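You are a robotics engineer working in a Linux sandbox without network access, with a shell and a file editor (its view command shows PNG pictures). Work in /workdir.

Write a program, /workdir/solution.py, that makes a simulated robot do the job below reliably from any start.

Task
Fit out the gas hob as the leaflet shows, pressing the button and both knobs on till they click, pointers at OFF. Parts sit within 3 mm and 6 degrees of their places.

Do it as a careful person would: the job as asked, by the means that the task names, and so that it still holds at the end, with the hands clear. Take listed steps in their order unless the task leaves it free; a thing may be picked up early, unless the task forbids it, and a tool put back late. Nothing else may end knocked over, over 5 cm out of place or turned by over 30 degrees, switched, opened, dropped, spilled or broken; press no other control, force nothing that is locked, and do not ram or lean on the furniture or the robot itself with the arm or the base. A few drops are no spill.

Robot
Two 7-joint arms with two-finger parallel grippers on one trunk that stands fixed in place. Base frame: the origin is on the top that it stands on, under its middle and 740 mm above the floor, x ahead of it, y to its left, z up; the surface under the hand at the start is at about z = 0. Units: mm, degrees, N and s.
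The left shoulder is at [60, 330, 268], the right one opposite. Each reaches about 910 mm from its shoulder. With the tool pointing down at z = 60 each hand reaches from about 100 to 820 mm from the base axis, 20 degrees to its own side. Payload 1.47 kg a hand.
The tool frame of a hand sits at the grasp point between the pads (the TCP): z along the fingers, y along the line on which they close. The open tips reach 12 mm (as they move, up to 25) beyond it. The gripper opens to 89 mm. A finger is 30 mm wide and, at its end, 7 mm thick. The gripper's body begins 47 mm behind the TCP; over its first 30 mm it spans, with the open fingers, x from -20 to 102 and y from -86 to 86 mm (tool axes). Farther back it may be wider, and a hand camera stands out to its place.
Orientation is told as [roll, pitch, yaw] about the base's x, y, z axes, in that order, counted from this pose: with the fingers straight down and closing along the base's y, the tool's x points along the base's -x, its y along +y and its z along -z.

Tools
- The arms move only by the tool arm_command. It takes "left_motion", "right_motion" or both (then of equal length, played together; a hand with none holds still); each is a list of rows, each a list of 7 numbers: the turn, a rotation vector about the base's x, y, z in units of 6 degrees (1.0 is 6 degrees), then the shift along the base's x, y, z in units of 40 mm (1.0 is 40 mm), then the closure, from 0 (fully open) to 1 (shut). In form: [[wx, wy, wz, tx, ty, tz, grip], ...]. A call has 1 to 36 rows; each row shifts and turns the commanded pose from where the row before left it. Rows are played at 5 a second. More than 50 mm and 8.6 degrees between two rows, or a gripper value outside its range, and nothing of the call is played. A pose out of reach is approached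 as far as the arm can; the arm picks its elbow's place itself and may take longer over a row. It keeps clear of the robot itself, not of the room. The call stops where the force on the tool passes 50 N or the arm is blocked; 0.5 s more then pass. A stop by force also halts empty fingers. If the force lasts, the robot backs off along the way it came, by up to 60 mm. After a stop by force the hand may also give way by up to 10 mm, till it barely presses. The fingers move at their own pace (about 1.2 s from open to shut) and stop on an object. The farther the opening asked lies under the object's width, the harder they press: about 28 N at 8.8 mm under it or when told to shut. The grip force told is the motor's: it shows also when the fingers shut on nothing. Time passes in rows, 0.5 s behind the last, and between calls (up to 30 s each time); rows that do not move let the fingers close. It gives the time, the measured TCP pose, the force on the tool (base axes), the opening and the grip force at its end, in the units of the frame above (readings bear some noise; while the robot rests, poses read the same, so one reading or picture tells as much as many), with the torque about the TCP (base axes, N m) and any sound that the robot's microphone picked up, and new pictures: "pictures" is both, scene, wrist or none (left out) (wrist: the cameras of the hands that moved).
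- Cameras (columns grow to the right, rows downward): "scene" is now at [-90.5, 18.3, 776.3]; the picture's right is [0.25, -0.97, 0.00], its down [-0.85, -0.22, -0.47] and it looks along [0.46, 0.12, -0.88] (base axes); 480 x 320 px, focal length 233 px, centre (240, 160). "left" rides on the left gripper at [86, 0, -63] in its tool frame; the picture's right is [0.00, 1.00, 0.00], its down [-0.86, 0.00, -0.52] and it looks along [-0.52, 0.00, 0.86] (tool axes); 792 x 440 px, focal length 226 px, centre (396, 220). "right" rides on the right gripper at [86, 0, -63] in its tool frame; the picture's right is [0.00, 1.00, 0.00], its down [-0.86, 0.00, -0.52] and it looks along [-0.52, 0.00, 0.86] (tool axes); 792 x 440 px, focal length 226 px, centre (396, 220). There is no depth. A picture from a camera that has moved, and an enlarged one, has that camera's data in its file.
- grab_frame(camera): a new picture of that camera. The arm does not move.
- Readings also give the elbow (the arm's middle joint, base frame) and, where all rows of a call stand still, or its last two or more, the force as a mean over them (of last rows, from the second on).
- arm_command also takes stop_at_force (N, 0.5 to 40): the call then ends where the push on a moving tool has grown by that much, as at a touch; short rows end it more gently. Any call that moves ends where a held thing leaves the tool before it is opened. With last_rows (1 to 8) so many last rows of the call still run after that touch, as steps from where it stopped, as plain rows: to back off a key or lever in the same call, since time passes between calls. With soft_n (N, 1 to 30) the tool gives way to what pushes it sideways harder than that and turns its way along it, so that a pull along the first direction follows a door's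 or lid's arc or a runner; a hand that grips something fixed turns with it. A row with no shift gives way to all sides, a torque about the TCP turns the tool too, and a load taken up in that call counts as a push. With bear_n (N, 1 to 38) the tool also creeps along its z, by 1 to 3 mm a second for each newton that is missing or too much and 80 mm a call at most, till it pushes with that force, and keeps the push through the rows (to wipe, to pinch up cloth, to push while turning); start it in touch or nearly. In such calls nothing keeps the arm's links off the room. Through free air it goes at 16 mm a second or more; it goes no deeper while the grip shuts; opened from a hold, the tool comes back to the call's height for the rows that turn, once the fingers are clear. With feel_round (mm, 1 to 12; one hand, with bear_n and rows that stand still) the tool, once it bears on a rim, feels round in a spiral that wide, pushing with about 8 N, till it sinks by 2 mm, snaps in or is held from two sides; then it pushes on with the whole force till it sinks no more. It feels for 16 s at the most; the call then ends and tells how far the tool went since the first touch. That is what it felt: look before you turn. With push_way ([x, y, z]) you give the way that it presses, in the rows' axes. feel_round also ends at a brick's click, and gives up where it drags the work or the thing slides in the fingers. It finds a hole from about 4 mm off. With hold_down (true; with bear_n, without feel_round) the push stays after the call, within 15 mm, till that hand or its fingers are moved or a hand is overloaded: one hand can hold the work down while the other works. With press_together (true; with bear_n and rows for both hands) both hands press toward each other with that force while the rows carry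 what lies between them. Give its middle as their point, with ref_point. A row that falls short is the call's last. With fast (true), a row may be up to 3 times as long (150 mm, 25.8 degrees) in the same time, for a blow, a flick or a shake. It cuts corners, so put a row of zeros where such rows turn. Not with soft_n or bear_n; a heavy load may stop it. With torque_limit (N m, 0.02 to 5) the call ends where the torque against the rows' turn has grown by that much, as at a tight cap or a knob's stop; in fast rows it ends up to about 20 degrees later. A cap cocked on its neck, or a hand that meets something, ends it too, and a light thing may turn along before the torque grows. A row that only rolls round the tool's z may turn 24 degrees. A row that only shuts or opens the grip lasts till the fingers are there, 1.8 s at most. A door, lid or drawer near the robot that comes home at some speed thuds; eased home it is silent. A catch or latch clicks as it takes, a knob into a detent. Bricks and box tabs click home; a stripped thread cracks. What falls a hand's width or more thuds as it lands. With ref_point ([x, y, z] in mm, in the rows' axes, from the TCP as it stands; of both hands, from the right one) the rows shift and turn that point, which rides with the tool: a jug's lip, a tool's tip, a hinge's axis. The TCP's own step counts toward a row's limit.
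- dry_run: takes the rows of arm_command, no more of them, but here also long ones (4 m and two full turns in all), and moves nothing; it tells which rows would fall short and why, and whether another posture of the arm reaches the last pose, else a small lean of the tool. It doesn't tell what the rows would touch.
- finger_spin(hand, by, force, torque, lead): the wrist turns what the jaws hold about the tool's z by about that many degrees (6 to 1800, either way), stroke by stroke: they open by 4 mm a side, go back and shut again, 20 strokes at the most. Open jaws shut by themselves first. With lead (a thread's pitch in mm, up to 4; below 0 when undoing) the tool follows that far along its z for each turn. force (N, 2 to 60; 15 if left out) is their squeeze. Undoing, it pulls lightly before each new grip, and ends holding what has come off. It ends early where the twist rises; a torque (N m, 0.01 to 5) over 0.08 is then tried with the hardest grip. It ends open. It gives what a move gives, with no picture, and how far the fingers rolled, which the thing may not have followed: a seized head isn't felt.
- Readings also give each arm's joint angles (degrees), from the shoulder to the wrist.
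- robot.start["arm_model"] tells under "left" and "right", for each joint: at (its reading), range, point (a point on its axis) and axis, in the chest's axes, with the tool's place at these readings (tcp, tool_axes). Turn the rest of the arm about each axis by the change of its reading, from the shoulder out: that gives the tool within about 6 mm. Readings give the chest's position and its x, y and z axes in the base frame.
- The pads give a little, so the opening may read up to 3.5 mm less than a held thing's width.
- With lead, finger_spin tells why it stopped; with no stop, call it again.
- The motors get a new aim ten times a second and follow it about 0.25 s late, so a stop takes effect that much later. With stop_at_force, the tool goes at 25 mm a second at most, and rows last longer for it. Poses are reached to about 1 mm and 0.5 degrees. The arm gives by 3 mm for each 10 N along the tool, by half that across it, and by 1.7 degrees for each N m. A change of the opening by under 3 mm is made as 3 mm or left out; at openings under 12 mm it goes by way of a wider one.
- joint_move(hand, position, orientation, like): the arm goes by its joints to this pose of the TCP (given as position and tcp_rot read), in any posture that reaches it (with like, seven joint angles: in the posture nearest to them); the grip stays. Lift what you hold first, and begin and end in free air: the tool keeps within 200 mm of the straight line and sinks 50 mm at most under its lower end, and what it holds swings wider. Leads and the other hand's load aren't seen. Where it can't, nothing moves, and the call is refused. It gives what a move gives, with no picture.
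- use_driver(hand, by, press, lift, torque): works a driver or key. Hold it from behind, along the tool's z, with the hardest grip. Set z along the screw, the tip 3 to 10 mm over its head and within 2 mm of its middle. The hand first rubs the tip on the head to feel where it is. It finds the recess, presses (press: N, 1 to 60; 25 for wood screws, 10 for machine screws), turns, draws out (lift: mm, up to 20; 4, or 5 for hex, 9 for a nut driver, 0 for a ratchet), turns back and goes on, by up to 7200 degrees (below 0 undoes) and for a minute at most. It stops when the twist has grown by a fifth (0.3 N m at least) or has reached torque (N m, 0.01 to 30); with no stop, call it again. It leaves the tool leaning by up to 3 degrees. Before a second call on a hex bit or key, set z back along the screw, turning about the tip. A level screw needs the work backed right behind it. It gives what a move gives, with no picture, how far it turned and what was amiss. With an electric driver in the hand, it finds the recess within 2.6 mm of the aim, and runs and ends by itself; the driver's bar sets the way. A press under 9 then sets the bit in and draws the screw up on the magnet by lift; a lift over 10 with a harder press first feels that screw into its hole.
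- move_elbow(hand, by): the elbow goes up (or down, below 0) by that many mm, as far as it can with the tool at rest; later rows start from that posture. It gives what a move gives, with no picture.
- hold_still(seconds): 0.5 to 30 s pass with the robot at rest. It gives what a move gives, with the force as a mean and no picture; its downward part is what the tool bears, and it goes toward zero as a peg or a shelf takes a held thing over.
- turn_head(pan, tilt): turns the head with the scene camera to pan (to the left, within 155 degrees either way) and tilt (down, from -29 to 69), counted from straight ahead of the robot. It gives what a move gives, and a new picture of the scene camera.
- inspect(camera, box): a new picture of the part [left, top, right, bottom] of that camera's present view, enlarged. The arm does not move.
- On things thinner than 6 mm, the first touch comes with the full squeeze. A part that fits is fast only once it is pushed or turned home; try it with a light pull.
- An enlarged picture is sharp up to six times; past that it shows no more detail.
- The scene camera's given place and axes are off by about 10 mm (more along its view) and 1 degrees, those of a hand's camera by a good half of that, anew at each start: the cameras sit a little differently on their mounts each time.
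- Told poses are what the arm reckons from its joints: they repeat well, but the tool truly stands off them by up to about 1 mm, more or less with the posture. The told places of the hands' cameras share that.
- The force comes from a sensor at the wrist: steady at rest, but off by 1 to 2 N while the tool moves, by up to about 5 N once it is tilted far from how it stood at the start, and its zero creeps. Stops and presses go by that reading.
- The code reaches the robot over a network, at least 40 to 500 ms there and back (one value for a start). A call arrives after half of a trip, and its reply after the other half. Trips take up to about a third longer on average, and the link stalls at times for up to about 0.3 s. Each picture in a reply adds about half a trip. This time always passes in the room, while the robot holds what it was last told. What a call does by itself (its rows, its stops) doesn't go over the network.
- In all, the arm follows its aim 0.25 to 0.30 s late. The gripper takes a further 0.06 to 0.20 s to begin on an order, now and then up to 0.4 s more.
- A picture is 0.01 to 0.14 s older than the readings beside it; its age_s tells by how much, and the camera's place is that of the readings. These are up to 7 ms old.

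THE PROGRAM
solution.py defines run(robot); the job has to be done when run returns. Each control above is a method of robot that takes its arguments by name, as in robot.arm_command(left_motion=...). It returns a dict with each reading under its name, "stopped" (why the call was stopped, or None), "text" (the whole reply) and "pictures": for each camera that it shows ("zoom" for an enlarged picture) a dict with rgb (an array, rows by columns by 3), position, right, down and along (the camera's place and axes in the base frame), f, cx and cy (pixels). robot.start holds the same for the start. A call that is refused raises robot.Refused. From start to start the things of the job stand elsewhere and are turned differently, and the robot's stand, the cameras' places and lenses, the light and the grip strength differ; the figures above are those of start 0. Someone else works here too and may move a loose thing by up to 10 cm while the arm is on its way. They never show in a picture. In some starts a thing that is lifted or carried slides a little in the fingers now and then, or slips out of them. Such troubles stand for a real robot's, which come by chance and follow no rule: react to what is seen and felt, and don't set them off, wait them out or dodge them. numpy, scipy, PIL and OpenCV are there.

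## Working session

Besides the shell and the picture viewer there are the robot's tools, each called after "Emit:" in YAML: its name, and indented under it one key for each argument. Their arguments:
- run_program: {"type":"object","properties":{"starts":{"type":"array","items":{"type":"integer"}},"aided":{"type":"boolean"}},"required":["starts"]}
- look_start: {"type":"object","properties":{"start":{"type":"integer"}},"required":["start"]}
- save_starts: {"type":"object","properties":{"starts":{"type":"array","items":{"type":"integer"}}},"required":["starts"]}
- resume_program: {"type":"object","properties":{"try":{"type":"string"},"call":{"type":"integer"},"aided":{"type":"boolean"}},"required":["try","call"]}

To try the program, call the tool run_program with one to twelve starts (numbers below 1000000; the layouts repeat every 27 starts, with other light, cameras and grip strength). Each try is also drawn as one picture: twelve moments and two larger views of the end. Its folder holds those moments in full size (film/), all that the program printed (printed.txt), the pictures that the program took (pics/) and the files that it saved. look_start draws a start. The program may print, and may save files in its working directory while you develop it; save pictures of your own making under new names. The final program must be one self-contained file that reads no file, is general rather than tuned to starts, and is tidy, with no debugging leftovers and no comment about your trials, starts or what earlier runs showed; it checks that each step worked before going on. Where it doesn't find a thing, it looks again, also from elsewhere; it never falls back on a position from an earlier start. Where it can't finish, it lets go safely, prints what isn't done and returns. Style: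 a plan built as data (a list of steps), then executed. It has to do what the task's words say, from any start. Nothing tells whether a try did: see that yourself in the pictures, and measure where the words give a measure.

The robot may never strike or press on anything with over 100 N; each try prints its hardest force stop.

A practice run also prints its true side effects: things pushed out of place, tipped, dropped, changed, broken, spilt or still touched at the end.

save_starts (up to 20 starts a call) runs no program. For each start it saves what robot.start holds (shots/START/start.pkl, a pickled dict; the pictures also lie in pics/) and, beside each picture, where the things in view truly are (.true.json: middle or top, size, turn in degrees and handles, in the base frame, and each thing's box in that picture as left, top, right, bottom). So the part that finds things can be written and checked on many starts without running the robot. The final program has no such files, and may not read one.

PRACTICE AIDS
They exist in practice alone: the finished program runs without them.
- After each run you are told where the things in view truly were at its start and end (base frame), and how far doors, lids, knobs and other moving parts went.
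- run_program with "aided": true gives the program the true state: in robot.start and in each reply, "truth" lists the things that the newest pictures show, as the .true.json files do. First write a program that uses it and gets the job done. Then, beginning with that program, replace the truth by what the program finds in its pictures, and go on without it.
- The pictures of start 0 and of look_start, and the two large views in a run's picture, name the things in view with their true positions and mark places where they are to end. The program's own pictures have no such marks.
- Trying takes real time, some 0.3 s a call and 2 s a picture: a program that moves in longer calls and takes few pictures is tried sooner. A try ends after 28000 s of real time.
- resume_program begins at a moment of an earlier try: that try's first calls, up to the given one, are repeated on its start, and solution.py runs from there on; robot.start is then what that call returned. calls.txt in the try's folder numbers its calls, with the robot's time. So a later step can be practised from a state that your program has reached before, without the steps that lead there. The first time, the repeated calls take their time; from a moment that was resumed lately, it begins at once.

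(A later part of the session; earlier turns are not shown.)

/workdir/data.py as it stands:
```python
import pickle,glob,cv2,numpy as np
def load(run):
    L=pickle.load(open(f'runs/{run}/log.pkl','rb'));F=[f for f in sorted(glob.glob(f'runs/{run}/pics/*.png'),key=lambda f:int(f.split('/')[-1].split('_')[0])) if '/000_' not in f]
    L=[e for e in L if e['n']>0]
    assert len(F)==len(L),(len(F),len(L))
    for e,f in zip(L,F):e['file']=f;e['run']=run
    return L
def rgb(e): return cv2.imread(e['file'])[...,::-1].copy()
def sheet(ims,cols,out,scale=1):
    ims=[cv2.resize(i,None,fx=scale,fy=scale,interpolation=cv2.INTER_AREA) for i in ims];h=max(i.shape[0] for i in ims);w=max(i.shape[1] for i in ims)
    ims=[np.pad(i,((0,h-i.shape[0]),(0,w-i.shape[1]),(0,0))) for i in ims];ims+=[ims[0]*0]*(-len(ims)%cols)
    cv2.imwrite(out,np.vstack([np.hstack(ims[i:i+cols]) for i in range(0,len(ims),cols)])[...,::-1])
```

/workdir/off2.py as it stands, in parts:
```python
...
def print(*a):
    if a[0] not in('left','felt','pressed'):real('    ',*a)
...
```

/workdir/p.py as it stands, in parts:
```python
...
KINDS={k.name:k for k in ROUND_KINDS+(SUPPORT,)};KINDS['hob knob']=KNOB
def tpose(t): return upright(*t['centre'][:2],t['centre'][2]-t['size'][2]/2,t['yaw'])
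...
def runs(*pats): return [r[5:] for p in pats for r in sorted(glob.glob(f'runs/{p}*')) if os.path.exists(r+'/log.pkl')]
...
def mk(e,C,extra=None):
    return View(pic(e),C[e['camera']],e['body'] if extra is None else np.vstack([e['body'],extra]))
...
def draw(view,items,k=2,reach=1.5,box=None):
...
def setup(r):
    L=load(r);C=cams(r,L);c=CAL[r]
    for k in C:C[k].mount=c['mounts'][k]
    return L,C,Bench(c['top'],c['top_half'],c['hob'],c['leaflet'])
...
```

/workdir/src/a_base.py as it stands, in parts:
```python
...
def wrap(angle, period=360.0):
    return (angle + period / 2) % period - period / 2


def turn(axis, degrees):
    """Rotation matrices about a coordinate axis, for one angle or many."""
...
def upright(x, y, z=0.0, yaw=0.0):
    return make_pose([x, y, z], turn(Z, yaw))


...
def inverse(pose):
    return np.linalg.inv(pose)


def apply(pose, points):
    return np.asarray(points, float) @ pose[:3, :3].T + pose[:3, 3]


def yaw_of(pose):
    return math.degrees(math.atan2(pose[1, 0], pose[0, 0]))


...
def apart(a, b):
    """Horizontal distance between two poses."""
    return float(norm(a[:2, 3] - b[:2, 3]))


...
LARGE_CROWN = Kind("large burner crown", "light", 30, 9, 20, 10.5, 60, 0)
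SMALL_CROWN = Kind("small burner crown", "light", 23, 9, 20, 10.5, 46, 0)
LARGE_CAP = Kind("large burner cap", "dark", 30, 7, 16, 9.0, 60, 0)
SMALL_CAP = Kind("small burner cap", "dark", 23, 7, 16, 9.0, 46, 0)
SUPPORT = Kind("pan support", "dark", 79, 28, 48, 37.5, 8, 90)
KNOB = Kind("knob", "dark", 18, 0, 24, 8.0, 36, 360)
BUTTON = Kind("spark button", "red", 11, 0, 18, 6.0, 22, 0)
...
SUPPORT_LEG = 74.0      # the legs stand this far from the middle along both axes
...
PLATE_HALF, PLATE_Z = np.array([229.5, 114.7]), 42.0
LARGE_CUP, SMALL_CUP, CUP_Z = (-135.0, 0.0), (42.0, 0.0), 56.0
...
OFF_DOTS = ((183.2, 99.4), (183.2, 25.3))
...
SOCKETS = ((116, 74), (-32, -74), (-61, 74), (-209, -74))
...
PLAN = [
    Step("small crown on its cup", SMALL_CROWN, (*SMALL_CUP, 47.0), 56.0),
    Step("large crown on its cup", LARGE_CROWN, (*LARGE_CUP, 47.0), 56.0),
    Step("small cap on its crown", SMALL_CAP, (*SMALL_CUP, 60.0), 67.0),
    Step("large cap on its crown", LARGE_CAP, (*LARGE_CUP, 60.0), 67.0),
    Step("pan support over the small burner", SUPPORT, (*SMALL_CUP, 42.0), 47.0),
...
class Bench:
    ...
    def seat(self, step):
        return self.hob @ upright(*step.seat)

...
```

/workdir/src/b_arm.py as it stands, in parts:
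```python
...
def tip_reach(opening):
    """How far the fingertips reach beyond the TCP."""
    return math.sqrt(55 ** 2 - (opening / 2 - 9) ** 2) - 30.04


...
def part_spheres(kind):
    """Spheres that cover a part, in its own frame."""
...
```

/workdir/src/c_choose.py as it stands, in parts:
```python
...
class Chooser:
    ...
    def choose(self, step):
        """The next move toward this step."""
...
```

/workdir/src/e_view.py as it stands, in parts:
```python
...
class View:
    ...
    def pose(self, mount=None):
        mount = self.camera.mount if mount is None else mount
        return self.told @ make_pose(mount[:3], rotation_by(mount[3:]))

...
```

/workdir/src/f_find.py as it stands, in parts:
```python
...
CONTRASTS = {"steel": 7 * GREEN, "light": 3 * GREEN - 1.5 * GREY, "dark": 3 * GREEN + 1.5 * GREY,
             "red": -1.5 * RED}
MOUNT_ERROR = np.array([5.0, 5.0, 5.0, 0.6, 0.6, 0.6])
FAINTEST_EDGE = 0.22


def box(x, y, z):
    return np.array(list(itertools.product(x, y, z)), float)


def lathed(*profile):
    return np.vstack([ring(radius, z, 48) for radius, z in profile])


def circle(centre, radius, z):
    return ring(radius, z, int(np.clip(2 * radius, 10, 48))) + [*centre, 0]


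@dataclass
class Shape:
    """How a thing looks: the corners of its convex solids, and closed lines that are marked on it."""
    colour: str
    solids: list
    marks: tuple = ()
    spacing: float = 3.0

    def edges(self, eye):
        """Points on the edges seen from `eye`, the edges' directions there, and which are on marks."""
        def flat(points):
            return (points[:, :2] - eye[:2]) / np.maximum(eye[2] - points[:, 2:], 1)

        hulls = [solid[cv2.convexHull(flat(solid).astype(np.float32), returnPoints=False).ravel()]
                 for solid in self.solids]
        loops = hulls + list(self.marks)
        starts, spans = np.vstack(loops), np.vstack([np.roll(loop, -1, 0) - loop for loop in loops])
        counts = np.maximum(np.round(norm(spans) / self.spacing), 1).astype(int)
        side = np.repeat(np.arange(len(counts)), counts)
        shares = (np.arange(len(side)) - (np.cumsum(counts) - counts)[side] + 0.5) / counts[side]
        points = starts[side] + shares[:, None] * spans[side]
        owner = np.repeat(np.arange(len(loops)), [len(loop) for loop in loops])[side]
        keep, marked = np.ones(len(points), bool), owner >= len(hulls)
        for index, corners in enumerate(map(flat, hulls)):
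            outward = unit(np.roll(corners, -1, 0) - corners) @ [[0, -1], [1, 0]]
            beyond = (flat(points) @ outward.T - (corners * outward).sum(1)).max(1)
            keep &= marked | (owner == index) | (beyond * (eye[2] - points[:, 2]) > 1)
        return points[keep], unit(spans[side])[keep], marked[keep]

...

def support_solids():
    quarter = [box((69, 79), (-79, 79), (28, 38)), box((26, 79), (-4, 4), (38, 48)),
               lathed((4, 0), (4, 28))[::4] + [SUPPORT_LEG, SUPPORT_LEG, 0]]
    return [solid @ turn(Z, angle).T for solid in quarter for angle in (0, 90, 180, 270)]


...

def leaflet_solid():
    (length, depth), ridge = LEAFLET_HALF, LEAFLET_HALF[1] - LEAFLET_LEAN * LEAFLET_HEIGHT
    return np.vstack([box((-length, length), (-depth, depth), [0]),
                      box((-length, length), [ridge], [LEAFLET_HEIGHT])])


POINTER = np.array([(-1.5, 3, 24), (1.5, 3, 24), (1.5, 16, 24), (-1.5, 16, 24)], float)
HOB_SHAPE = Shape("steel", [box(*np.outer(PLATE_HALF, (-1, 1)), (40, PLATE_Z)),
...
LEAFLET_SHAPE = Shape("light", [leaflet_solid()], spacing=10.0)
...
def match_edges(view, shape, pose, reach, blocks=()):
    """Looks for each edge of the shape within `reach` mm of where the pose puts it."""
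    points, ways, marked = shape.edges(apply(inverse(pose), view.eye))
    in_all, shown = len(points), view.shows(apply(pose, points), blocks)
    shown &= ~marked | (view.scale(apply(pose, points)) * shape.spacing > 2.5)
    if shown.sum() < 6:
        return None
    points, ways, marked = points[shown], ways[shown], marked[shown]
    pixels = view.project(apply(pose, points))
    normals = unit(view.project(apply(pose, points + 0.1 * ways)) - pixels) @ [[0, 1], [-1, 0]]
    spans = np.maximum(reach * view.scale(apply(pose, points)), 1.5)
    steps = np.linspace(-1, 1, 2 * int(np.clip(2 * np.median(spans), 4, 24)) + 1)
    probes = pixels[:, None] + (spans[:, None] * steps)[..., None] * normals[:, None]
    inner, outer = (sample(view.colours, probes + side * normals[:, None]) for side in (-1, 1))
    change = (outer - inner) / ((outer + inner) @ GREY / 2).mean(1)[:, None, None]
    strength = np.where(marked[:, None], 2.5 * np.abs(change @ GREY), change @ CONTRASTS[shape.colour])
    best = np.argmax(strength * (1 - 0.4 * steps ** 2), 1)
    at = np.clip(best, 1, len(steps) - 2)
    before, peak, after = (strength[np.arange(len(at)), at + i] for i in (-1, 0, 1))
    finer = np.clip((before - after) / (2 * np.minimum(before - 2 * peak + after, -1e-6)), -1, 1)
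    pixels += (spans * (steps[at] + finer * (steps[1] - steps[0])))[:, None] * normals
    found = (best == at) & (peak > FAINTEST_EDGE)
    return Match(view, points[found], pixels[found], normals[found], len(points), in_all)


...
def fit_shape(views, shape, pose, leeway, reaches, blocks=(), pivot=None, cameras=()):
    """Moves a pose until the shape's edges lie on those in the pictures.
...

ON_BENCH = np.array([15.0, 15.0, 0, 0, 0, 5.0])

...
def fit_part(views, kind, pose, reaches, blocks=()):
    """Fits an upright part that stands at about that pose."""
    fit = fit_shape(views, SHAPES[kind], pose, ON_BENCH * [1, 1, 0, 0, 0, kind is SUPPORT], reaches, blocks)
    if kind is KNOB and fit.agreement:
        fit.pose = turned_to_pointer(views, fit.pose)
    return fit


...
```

```bash
cd /workdir && python3 - <<'EOF'
s=open('/workdir/src/f_find.py').read()
s=s.replace('''    """How a thing looks: the corners of its convex solids, and closed lines that are marked on it."""
    colour: str
    solids: list
    marks: tuple = ()
''','''    """How a thing looks: the corners of its convex solids, and closed lines round its finer features."""
    colour: str
    solids: list
    spots: tuple = ()       # darker than what is round them; drawn counterclockwise
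    rims: tuple = ()        # darker or brighter, as the light falls
''')
s=s.replace("and which are on marks.","and the sort of each edge.")
s=s.replace("hulls + list(self.marks)","[*hulls, *self.spots, *self.rims]")
s=s.replace("        keep, marked = np.ones(len(points), bool), owner >= len(hulls)\n","        sorts = np.repeat([OUTLINE, SPOT, RIM], [len(hulls), len(self.spots), len(self.rims)])[owner]\n        keep = np.ones(len(points), bool)\n")
s=s.replace("keep &= marked |","keep &= (sorts != OUTLINE) |").replace("marked[keep]","sorts[keep]")
s=s.replace("FAINTEST_EDGE = 0.22\n","FAINTEST_EDGE = 0.22\nOUTLINE, SPOT, RIM = range(3)\n")
s=s.replace("points, ways, marked = shape.edges","points, ways, sorts = shape.edges").replace("shown &= ~marked |","shown &= (sorts == OUTLINE) |").replace("ways, marked = points[shown], ways[shown], marked[shown]","ways, sorts = points[shown], ways[shown], sorts[shown]")
s=s.replace("    strength = np.where(marked[:, None], 2.5 * np.abs(change @ GREY), change @ CONTRASTS[shape.colour])\n","""    brighter = 2.5 * change @ GREY
    strength = np.choose(sorts[:, None], [change @ CONTRASTS[shape.colour], brighter, np.abs(brighter)])
""")
a=s.index("def support_solids");b=s.index("def leaflet_solid")
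s=s[:a]+'''def all_round(points, count):
    return [points @ turn(Z, angle).T for angle in np.arange(count) * 360 / count]


def support_shape():
    quarter = [box((69.1, 78.8), (-78.8, 78.8), (28.1, 37.8)), box((25, 78.8), (-3.9, 3.9), (39.8, 47.9)),
               lathed((4, 0), (4, 28))[::4] + [SUPPORT_LEG, SUPPORT_LEG, 0]]
    return Shape("dark", [solid for piece in quarter for solid in all_round(piece, 4)], spacing=5.0)


def crown_shape(radius):
    inner, outer = radius - 1.7, radius + 0.1
    slot = np.array([(inner, 0.75, 20), (inner, -0.75, 20), (outer, -0.75, 19.5), (outer, 0.75, 19.5)])
    return Shape("light", [lathed((radius - 0.2, 19.3))], all_round(slot, 24), [circle((0, 0), radius - 14.6, 19.4)])


def hob_shape():
    plate = box(*np.outer(PLATE_HALF, (-1, 1)), (40, PLATE_Z))
    body = box(*np.outer(PLATE_HALF - 15, (-1, 1)), (0, 40))
    rims = [circle(LARGE_CUP, radius, CUP_Z - 0.4) for radius in (21.3, 31.8)]
    rims += [circle(SMALL_CUP, radius, CUP_Z - 0.4) for radius in (15.0, 24.8)]
    rims += [circle(xy, radius, 47.0) for xy in SOCKETS for radius in (6.0, 8.8)]
    return Shape("steel", [plate, body], [circle(xy, 2.55, PLATE_Z + 0.7) for xy in OFF_DOTS], rims, 6.0)


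'''+s[b:]
a=s.index("POINTER = ");b=s.index("@dataclass\nclass Match")
s=s[:a]+'''HOB_SHAPE, LEAFLET_SHAPE = hob_shape(), Shape("light", [leaflet_solid()], spacing=10.0)
SHAPES = {SUPPORT: support_shape(), LARGE_CROWN: crown_shape(30), SMALL_CROWN: crown_shape(23),
          LARGE_CAP: Shape("dark", [lathed((29.9, 7.1), (29.9, 14.2), (28.2, 16))]),
          SMALL_CAP: Shape("dark", [lathed((22.9, 7.1), (22.9, 14.2), (21.1, 16))]),
          KNOB: Shape("dark", [lathed((18, 0), (17.7, 22), (15.7, 24))]),
          BUTTON: Shape("red", [lathed((10.9, 0), (10.7, 16), (8.7, 18))])}


'''+s[b:]
s=s.replace("ON_BENCH * [1, 1, 0, 0, 0, kind is SUPPORT]","ON_BENCH")
open('/workdir/src/f_find.py','w').write(s)
EOF
cat > x.py <<'EOF'
from p import *
ims=[]
for r in runs('017'):
    L,C,b=setup(r)
    for i,e in enumerate(L):
        if e['by'][1]!='measure_held' or 'crown' not in e['step']:continue
        v=mk(e,C);k=KINDS[e['held'][0]];p=e['tool']@inverse(e['held'][1]);piv=e['tool']@upright(0,0,tip_reach(k.width)-4)
        t=min((t for t in e['truth'] if KINDS.get(t['name']) is k),key=lambda t:apart(tpose(t),p))
        f=fit_shape([v],SHAPES[k],p,np.array([4,2,3,0,6,8.]),(8,5,3,2,1.5),pivot=piv)
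        Rt=e['tool'][:3,:3];rel=lambda q:np.r_[(q[:3,3]-p[:3,3])@Rt,Rotation.from_matrix(q[:3,:3]@p[:3,:3].T).as_rotvec(degrees=True)@Rt].round(1)
        print(r[9:],i,k.name[:14],e['by'][2],rel(f.pose),'true',rel(tpose(t))[:3],t['tilt'],f'{f.agreement:.2f} {f.in_sight:.2f}')
        ims.append(draw(v,[(SHAPES[k],f.pose)],2)[100:700,500:1100])
sheet([ims[i] for i in(0,1,3,7,9,16)],3,'v/a.png')
EOF
python3 x.py 2>&1 | grep -v Warn
```

```text
0 18 small burner c take [ 0.3 -0.6 -1.5 -0.  -0.   0. ] true [-0.2 -0.5 -0.5] 0 0.89 0.78
0 20 small burner c fit [-1.3 -0.5 -0.2 -0.   0.1 -0. ] true [-0.5 -0.4 -0.1] 0 0.70 0.78
0 23 large burner c take [ 0.6  0.1 -0.9  0.  -0.   0. ] true [-0.4  0.4 -0.2] 0 0.88 0.88
0 25 large burner c fit [-0.3  0.2  0.2  0.   0.  -0. ] true [-0.  -0.   0.5] 0 0.72 0.89
0 28 small burner c take [0.4 0.3 0.8 0.  0.8 0. ] true [0.7 0.5 1. ] 0 1.00 0.83
0 30 small burner c fit [0.1 0.2 1.4 0.  0.7 0. ] true [ 0.6 -0.2  1.7] 0 0.98 0.87
0 35 large burner c take [-0.1 -0.1 -0.1 -0.   0.6  0. ] true [0.1 0.  0.4] 0 0.84 0.93
0 37 large burner c fit [-0.5  0.1 -0.2  0.   0.6  0.2] true [-0.3 -0.1 -0.7] 0 0.96 0.93
11 22 small burner c take [ 0.6 -0.7 -1.1  0.  -0.3  0.3] true [-0.1  0.1 -0.6] 0 0.89 0.78
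11 24 small burner c fit [-2.1 -1.1  1.   0.   0.1  0.2] true [-0.4 -1.5  0.4] 0 0.67 0.80
11 27 large burner c take [ 0.8 -0.1 -0.9 -0.  -0.3  0.1] true [-0.1 -1.1 -0. ] 0 0.80 0.82
11 29 large burner c fit [ 0.6 -0.4  0.1 -0.  -0.1  0. ] true [ 0.7 -1.3  0.5] 0 0.72 0.83
11 40 large burner c take [ 0.4 -0.1 -0.5 -0.   0.3  0.2] true [ 0.3 -2.2 -0.2] 0 1.00 0.87
11 42 large burner c take [-0.   0.2 -0.4 -0.   0.8  0.5] true [-0.3 -1.2  0.1] 0 0.98 0.91
11 44 large burner c fit [-0.2  0.  -0.3 -0.   0.6  0.2] true [-0.8 -0.4  0.1] 0 0.96 0.87
6 18 small burner c take [ 1.  -0.5 -1.6 -0.  -0.2  0.4] true [ 0.1 -0.6  0. ] 0 0.86 0.81
6 20 small burner c fit [-1.4 -0.3  0.3 -0.  -0.1  0.3] true [-0.1 -0.2  0.1] 0 0.65 0.83
6 23 large burner c take [ 0.1  0.3 -1.5 -0.  -0.2 -0.2] true [-0.1 -0.2  0.3] 0 0.82 0.81
6 29 large burner c take [ 0.6  0.5 -1.7  0.  -0.2 -0. ] true [ 0.3  0.7 -0.5] 0 0.81 0.82
6 31 large burner c fit [-1.1  0.4  0.1  0.  -0.1  0. ] true [-0.4 -0.3  0.6] 0 0.66 0.84
6 34 small burner c take [ 0.5  0.5 -0.3  0.   0.5  0.2] true [0.6 0.3 0.4] 0 0.93 0.78
7 16 small burner c take [ 1.2 -0.1 -1.2 -0.  -0.   0.4] true [ 0.6  0.6 -0. ] 0 0.86 0.83
7 18 small burner c fit [ 0.6  0.1 -0.9 -0.  -0.1  0.4] true [ 0.3  0.6 -0. ] 0 0.77 0.83
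7 21 large burner c take [ 0.8 -0.6 -1.1  0.  -0.3 -0.3] true [ 1.  -0.4  0.5] 0 0.88 0.90
7 23 large burner c fit [ 0.6 -0.  -0.9 -0.   0.  -0.3] true [0.4 0.6 0.4] 0 0.84 0.89
7 26 small burner c take [ 0.1 -0.4 -0.1 -0.   0.7 -0.1] true [0.1 0.5 0.1] 0 0.95 0.76
7 28 small burner c fit [-0.4 -0.3  0.2 -0.   0.5  0. ] true [-0.2 -0.4  1. ] 0 0.95 0.81
7 31 large burner c take [-0.1  0.1 -0.8  0.   0.6 -0. ] true [ 0.4 -0.1 -0.6] 0 1.00 0.94
7 33 large burner c fit [-0.4  0.3 -0.4  0.   0.6  0.1] true [0.2 0.8 0. ] 0 0.98 0.94
```

View /workdir/v/a.png

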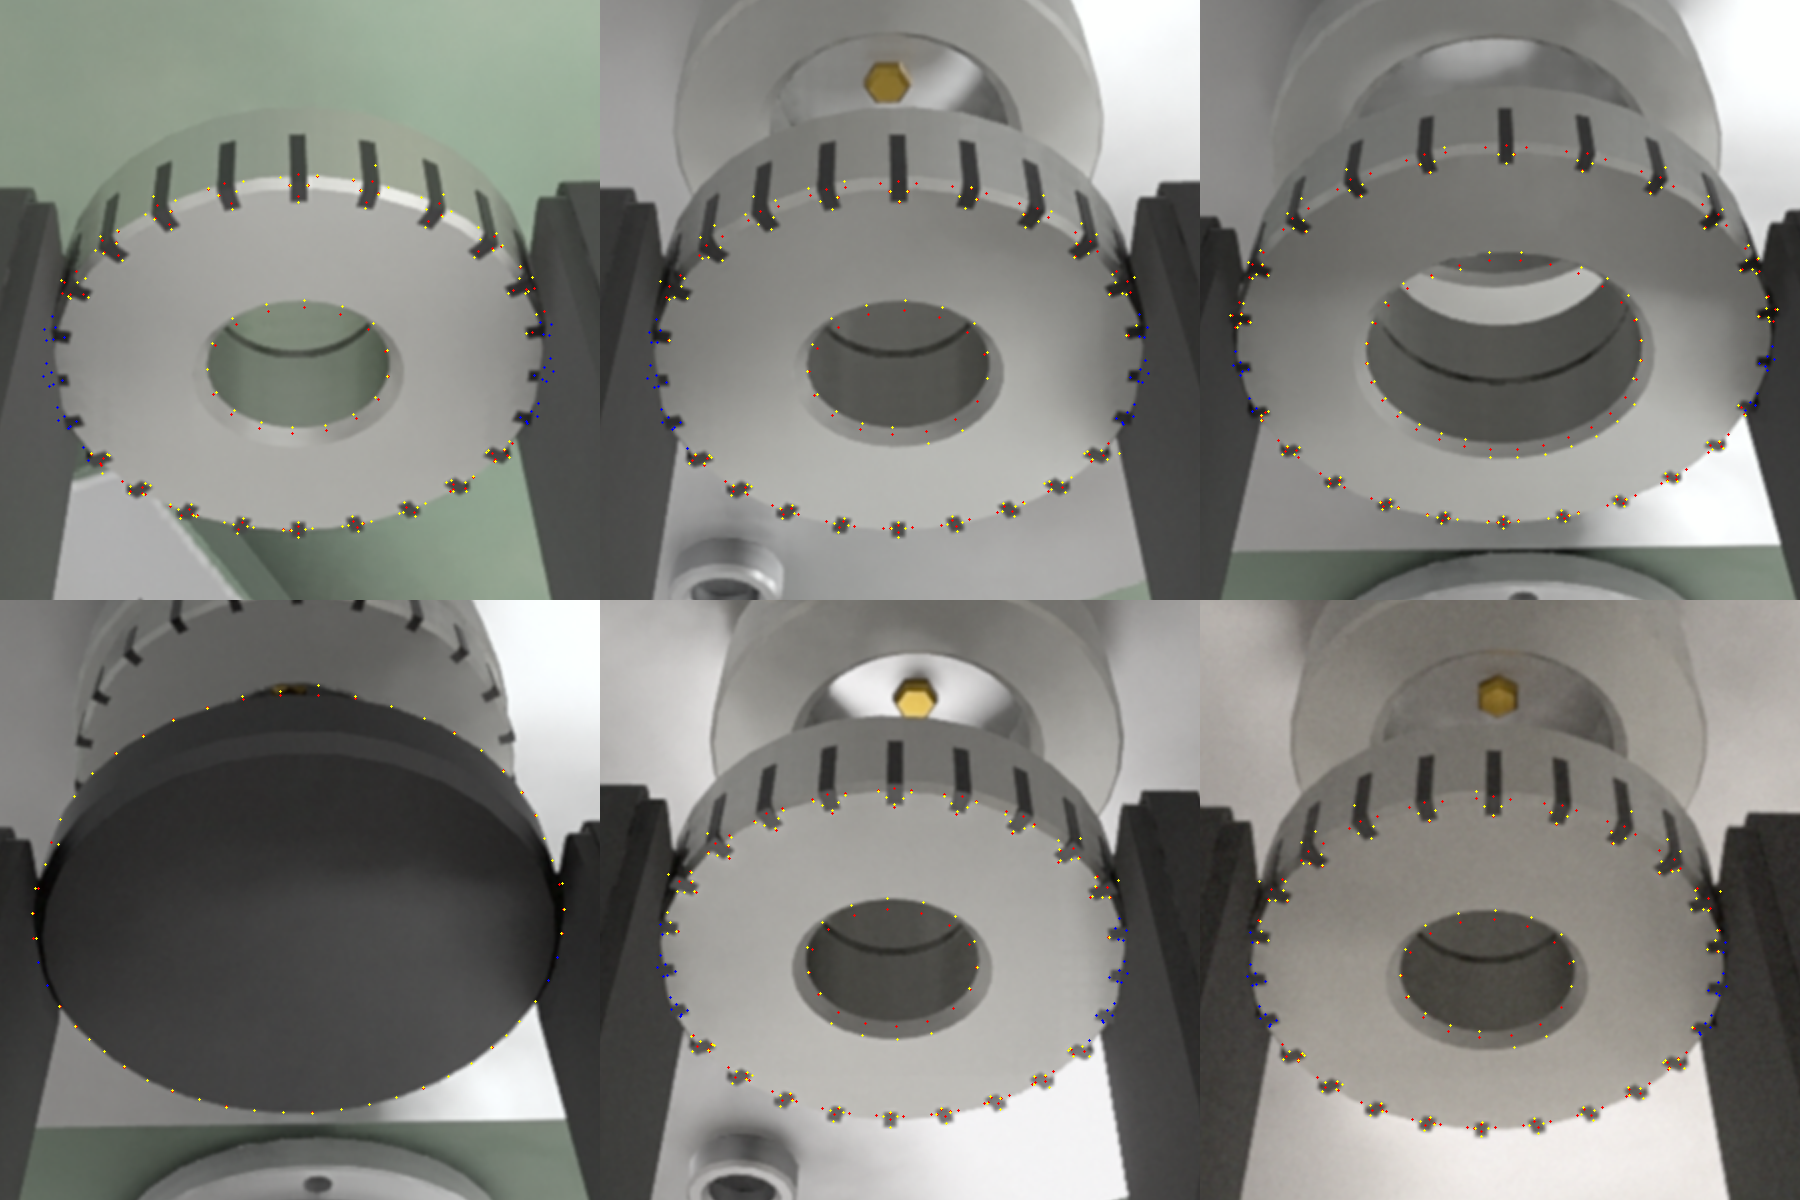

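```bash
cd /workdir && cat >> p.py <<'EOF'
def covers(b,e):
    S=[np.zeros((0,4))];items=[(PLAN[i].kind,b.seat(PLAN[i])) for i in e['fitted']]
    if e['held']:items.append((KINDS[e['held'][0]],e['tool']@inverse(e['held'][1])))
    for k,p in items:s=part_spheres(k);S.append(np.c_[apply(p,s[:,:3]),s[:,3]])
    return np.vstack(S)
EOF
cat > x.py <<'EOF'
from p import *
ims=[]
for r in runs('017'):
    L,C,b=setup(r)
    for i,e in enumerate(L):
        if e['by'][1] not in('measure_hob','check_seated'):continue
        st=next(s for s in PLAN if s.label==e['step']);k=st.kind;Rt=e['tool'][:3,:3]
        if e['by'][1]=='measure_hob':
            v=mk(e,C,covers(b,e));f=fit_shape([v],HOB_SHAPE,b.hob,np.array([3,3,0,0,0,1.]),(6,3,2,1.5))
            g=fit_shape([v],HOB_SHAPE,b.hob,np.array([3,3,1,.2,.2,1.]),(6,3,2,1.5))
            hob=f.pose;d=lambda f:((f.pose@upright(*st.seat)-b.seat(st))[:3,3]@Rt).round(1)
            print(r[9:],i,k.name[:14],d(f),f'{wrap(yaw_of(f.pose)-yaw_of(b.hob)):.2f} {f.agreement:.2f} {f.in_sight:.2f}',d(g),f'{g.agreement:.2f}',end=' | ')
        else:
            v=mk(e,C);seat=hob@upright(*st.seat);f=fit_part([v],k,seat,(6,4,2,1.5))
            print(((f.pose-seat)[:3,3]@Rt).round(1),f'{wrap(yaw_of(f.pose)-yaw_of(seat)):.1f} {f.agreement:.2f} {f.in_sight:.2f}')
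EOF
python3 x.py 2>&1 | grep -v Warn
```

```text
0 19 small burner c [-0.5 -0.6 -0. ] 0.07 0.65 0.75 [-0.4 -0.2  0.4] 0.72 | [0.6 0.1 0. ] 0.2 0.78 1.00
0 24 large burner c [0.3 0.4 0. ] 0.08 0.70 0.37 [0.3 0.1 0.2] 0.73 | [0.1 0.2 0. ] 0.1 0.79 1.00
0 29 small burner c [-0.7 -0.8  0. ] 0.07 0.77 0.59 [-0.6 -0.3  0.4] 0.79 | [1.4 1.3 0. ] -0.1 0.92 1.00
0 36 large burner c [-0.4  0.4  0. ] 0.15 0.74 0.36 [-0.6  0.   0.5] 0.77 | [ 0.2 -0.3 -0. ] -0.0 0.93 1.00
0 41 pan support [-0.3  0.2 -0. ] 0.30 0.58 0.25 [-0.9  0.   0.5] 0.60 | [ 0.6 -0.1 -0. ] -0.1 0.89 0.82
0 46 pan support [-0.3  0.2 -0. ] 0.03 0.57 0.36 [-0.2  0.5 -0.5] 0.58 | [ 1.   0.4 -0. ] 0.3 0.90 0.83
0 51 knob [-0.7 -0.6 -0. ] 0.05 0.72 0.30 [-0.6 -0.7 -0.2] 0.71 | [-0.   0.7 -0. ] -0.1 0.87 1.00
0 56 knob [-0.4  0.3  0. ] 0.01 0.86 0.32 [-0.3  0.2  0.6] 0.89 | [-0.1 -0.2 -0. ] 2.1 1.00 1.00
0 61 spark button [-0.2 -0.5 -0. ] 0.11 0.61 0.18 [-0.4 -0.4  0.5] 0.82 | [0.2 0.3 0. ] -0.1 1.00 1.00
11 23 small burner c [-0.1  0.2 -0. ] 0.01 0.67 0.75 [-0.3 -0.2 -0. ] 0.72 | [-0.5 -0.8 -0. ] 0.3 0.71 1.00
11 28 large burner c [0. 0. 0.] -0.03 0.69 0.44 [0.1 0.1 0.2] 0.70 | [-0.  -0.8 -0. ] 0.4 0.74 1.00
11 43 large burner c [-0.1 -0.   0. ] 0.07 0.76 0.42 [-0.  -0.   0.2] 0.73 | [-0.5 -0.4  0. ] 0.1 0.94 1.00
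11 48 pan support [ 0.2 -1.1 -0. ] 0.06 0.52 0.36 [ 0.5 -1.7 -0.3] 0.54 | [ 0.6 -0.2 -0. ] 0.2 0.94 0.89
11 53 pan support [ 0.6 -1.3  0.4] 0.29 0.48 0.17 [ 0.4 -1.2  0.5] 0.49 | [-0.2  1.  -0.1] -0.6 0.92 0.90
11 58 knob [-0.1  0.3  0. ] -0.03 0.52 0.33 [-0.1  0.3 -0.1] 0.53 | [-0.2 -0.7 -0. ] -0.2 0.98 1.00
11 63 knob [ 1.   1.1 -0. ] -0.05 0.60 0.10 [0.5 0.7 0.5] 0.74 | [-1.  -0.6 -0. ] -0.0 0.98 1.00
11 68 spark button [ 1.5 -0.3  0. ] 0.26 0.63 0.14 [ 1.3 -0.6 -0.4] 0.67 | [-0.8 -0.2 -0. ] -0.1 0.97 1.00
6 19 small burner c [-0.2 -0.1  0. ] 0.00 0.67 0.76 [-0.1 -0.1 -0.1] 0.69 | [ 0.1 -1.1  0. ] -1.0 0.73 1.00
6 30 large burner c [ 0.4  0.3 -0. ] -0.03 0.71 0.50 [0.4 0.2 0.1] 0.71 | [ 1.1 -0.4 -0. ] -0.3 0.71 1.00
7 17 small burner c [-0.2 -0.1  0. ] 0.06 0.65 0.60 [-0.2 -0.3 -0.1] 0.65 | [-0.6  0.3  0. ] 0.2 0.81 1.00
7 22 large burner c [-0.6 -0.3  0. ] -0.09 0.80 0.43 [-0.7 -0.3  0.2] 0.82 | [ 0.6  0.6 -0. ] 0.0 0.79 1.00
7 27 small burner c [-0.7  0.1  0. ] -0.06 0.71 0.49 [-0.8 -0.1  0.1] 0.71 | [ 0.2 -0.8 -0. ] 0.1 0.92 1.00
7 32 large burner c [-0.5 -0.3  0. ] -0.02 0.79 0.45 [-0.5 -0.2  0.2] 0.82 | [1.3 0.5 0. ] -0.1 0.96 1.00
7 37 pan support [-0.2 -0.3 -0. ] -0.12 0.52 0.24 [ 0.4 -0.   0.4] 0.58 | [ 0.4  0.5 -0. ] 0.5 0.90 0.82
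7 42 pan support [ 0.2 -0.2  0. ] 0.04 0.64 0.16 [ 0.1 -0.1  0.3] 0.72 | [-1.  -0.9 -0.2] 0.0 0.89 0.96
7 47 knob [-0.4 -0.5  0. ] 0.08 0.87 0.30 [-0.3 -0.1  0.3] 0.89 | [-0.1 -0.3  0. ] 0.0 0.98 1.00
7 52 knob [ 0.  -1.1 -0. ] 0.03 0.75 0.21 [-0.2 -0.5  0.7] 0.91 | [-0.8  0.8  0. ] -0.0 0.97 1.00
7 57 spark button [ 0.1 -0.5  0. ] 0.10 0.77 0.29 [ 0.1 -0.5 -0.1] 0.73 | [-0.9  0.1 -0. ] -0.1 1.00 1.00
```

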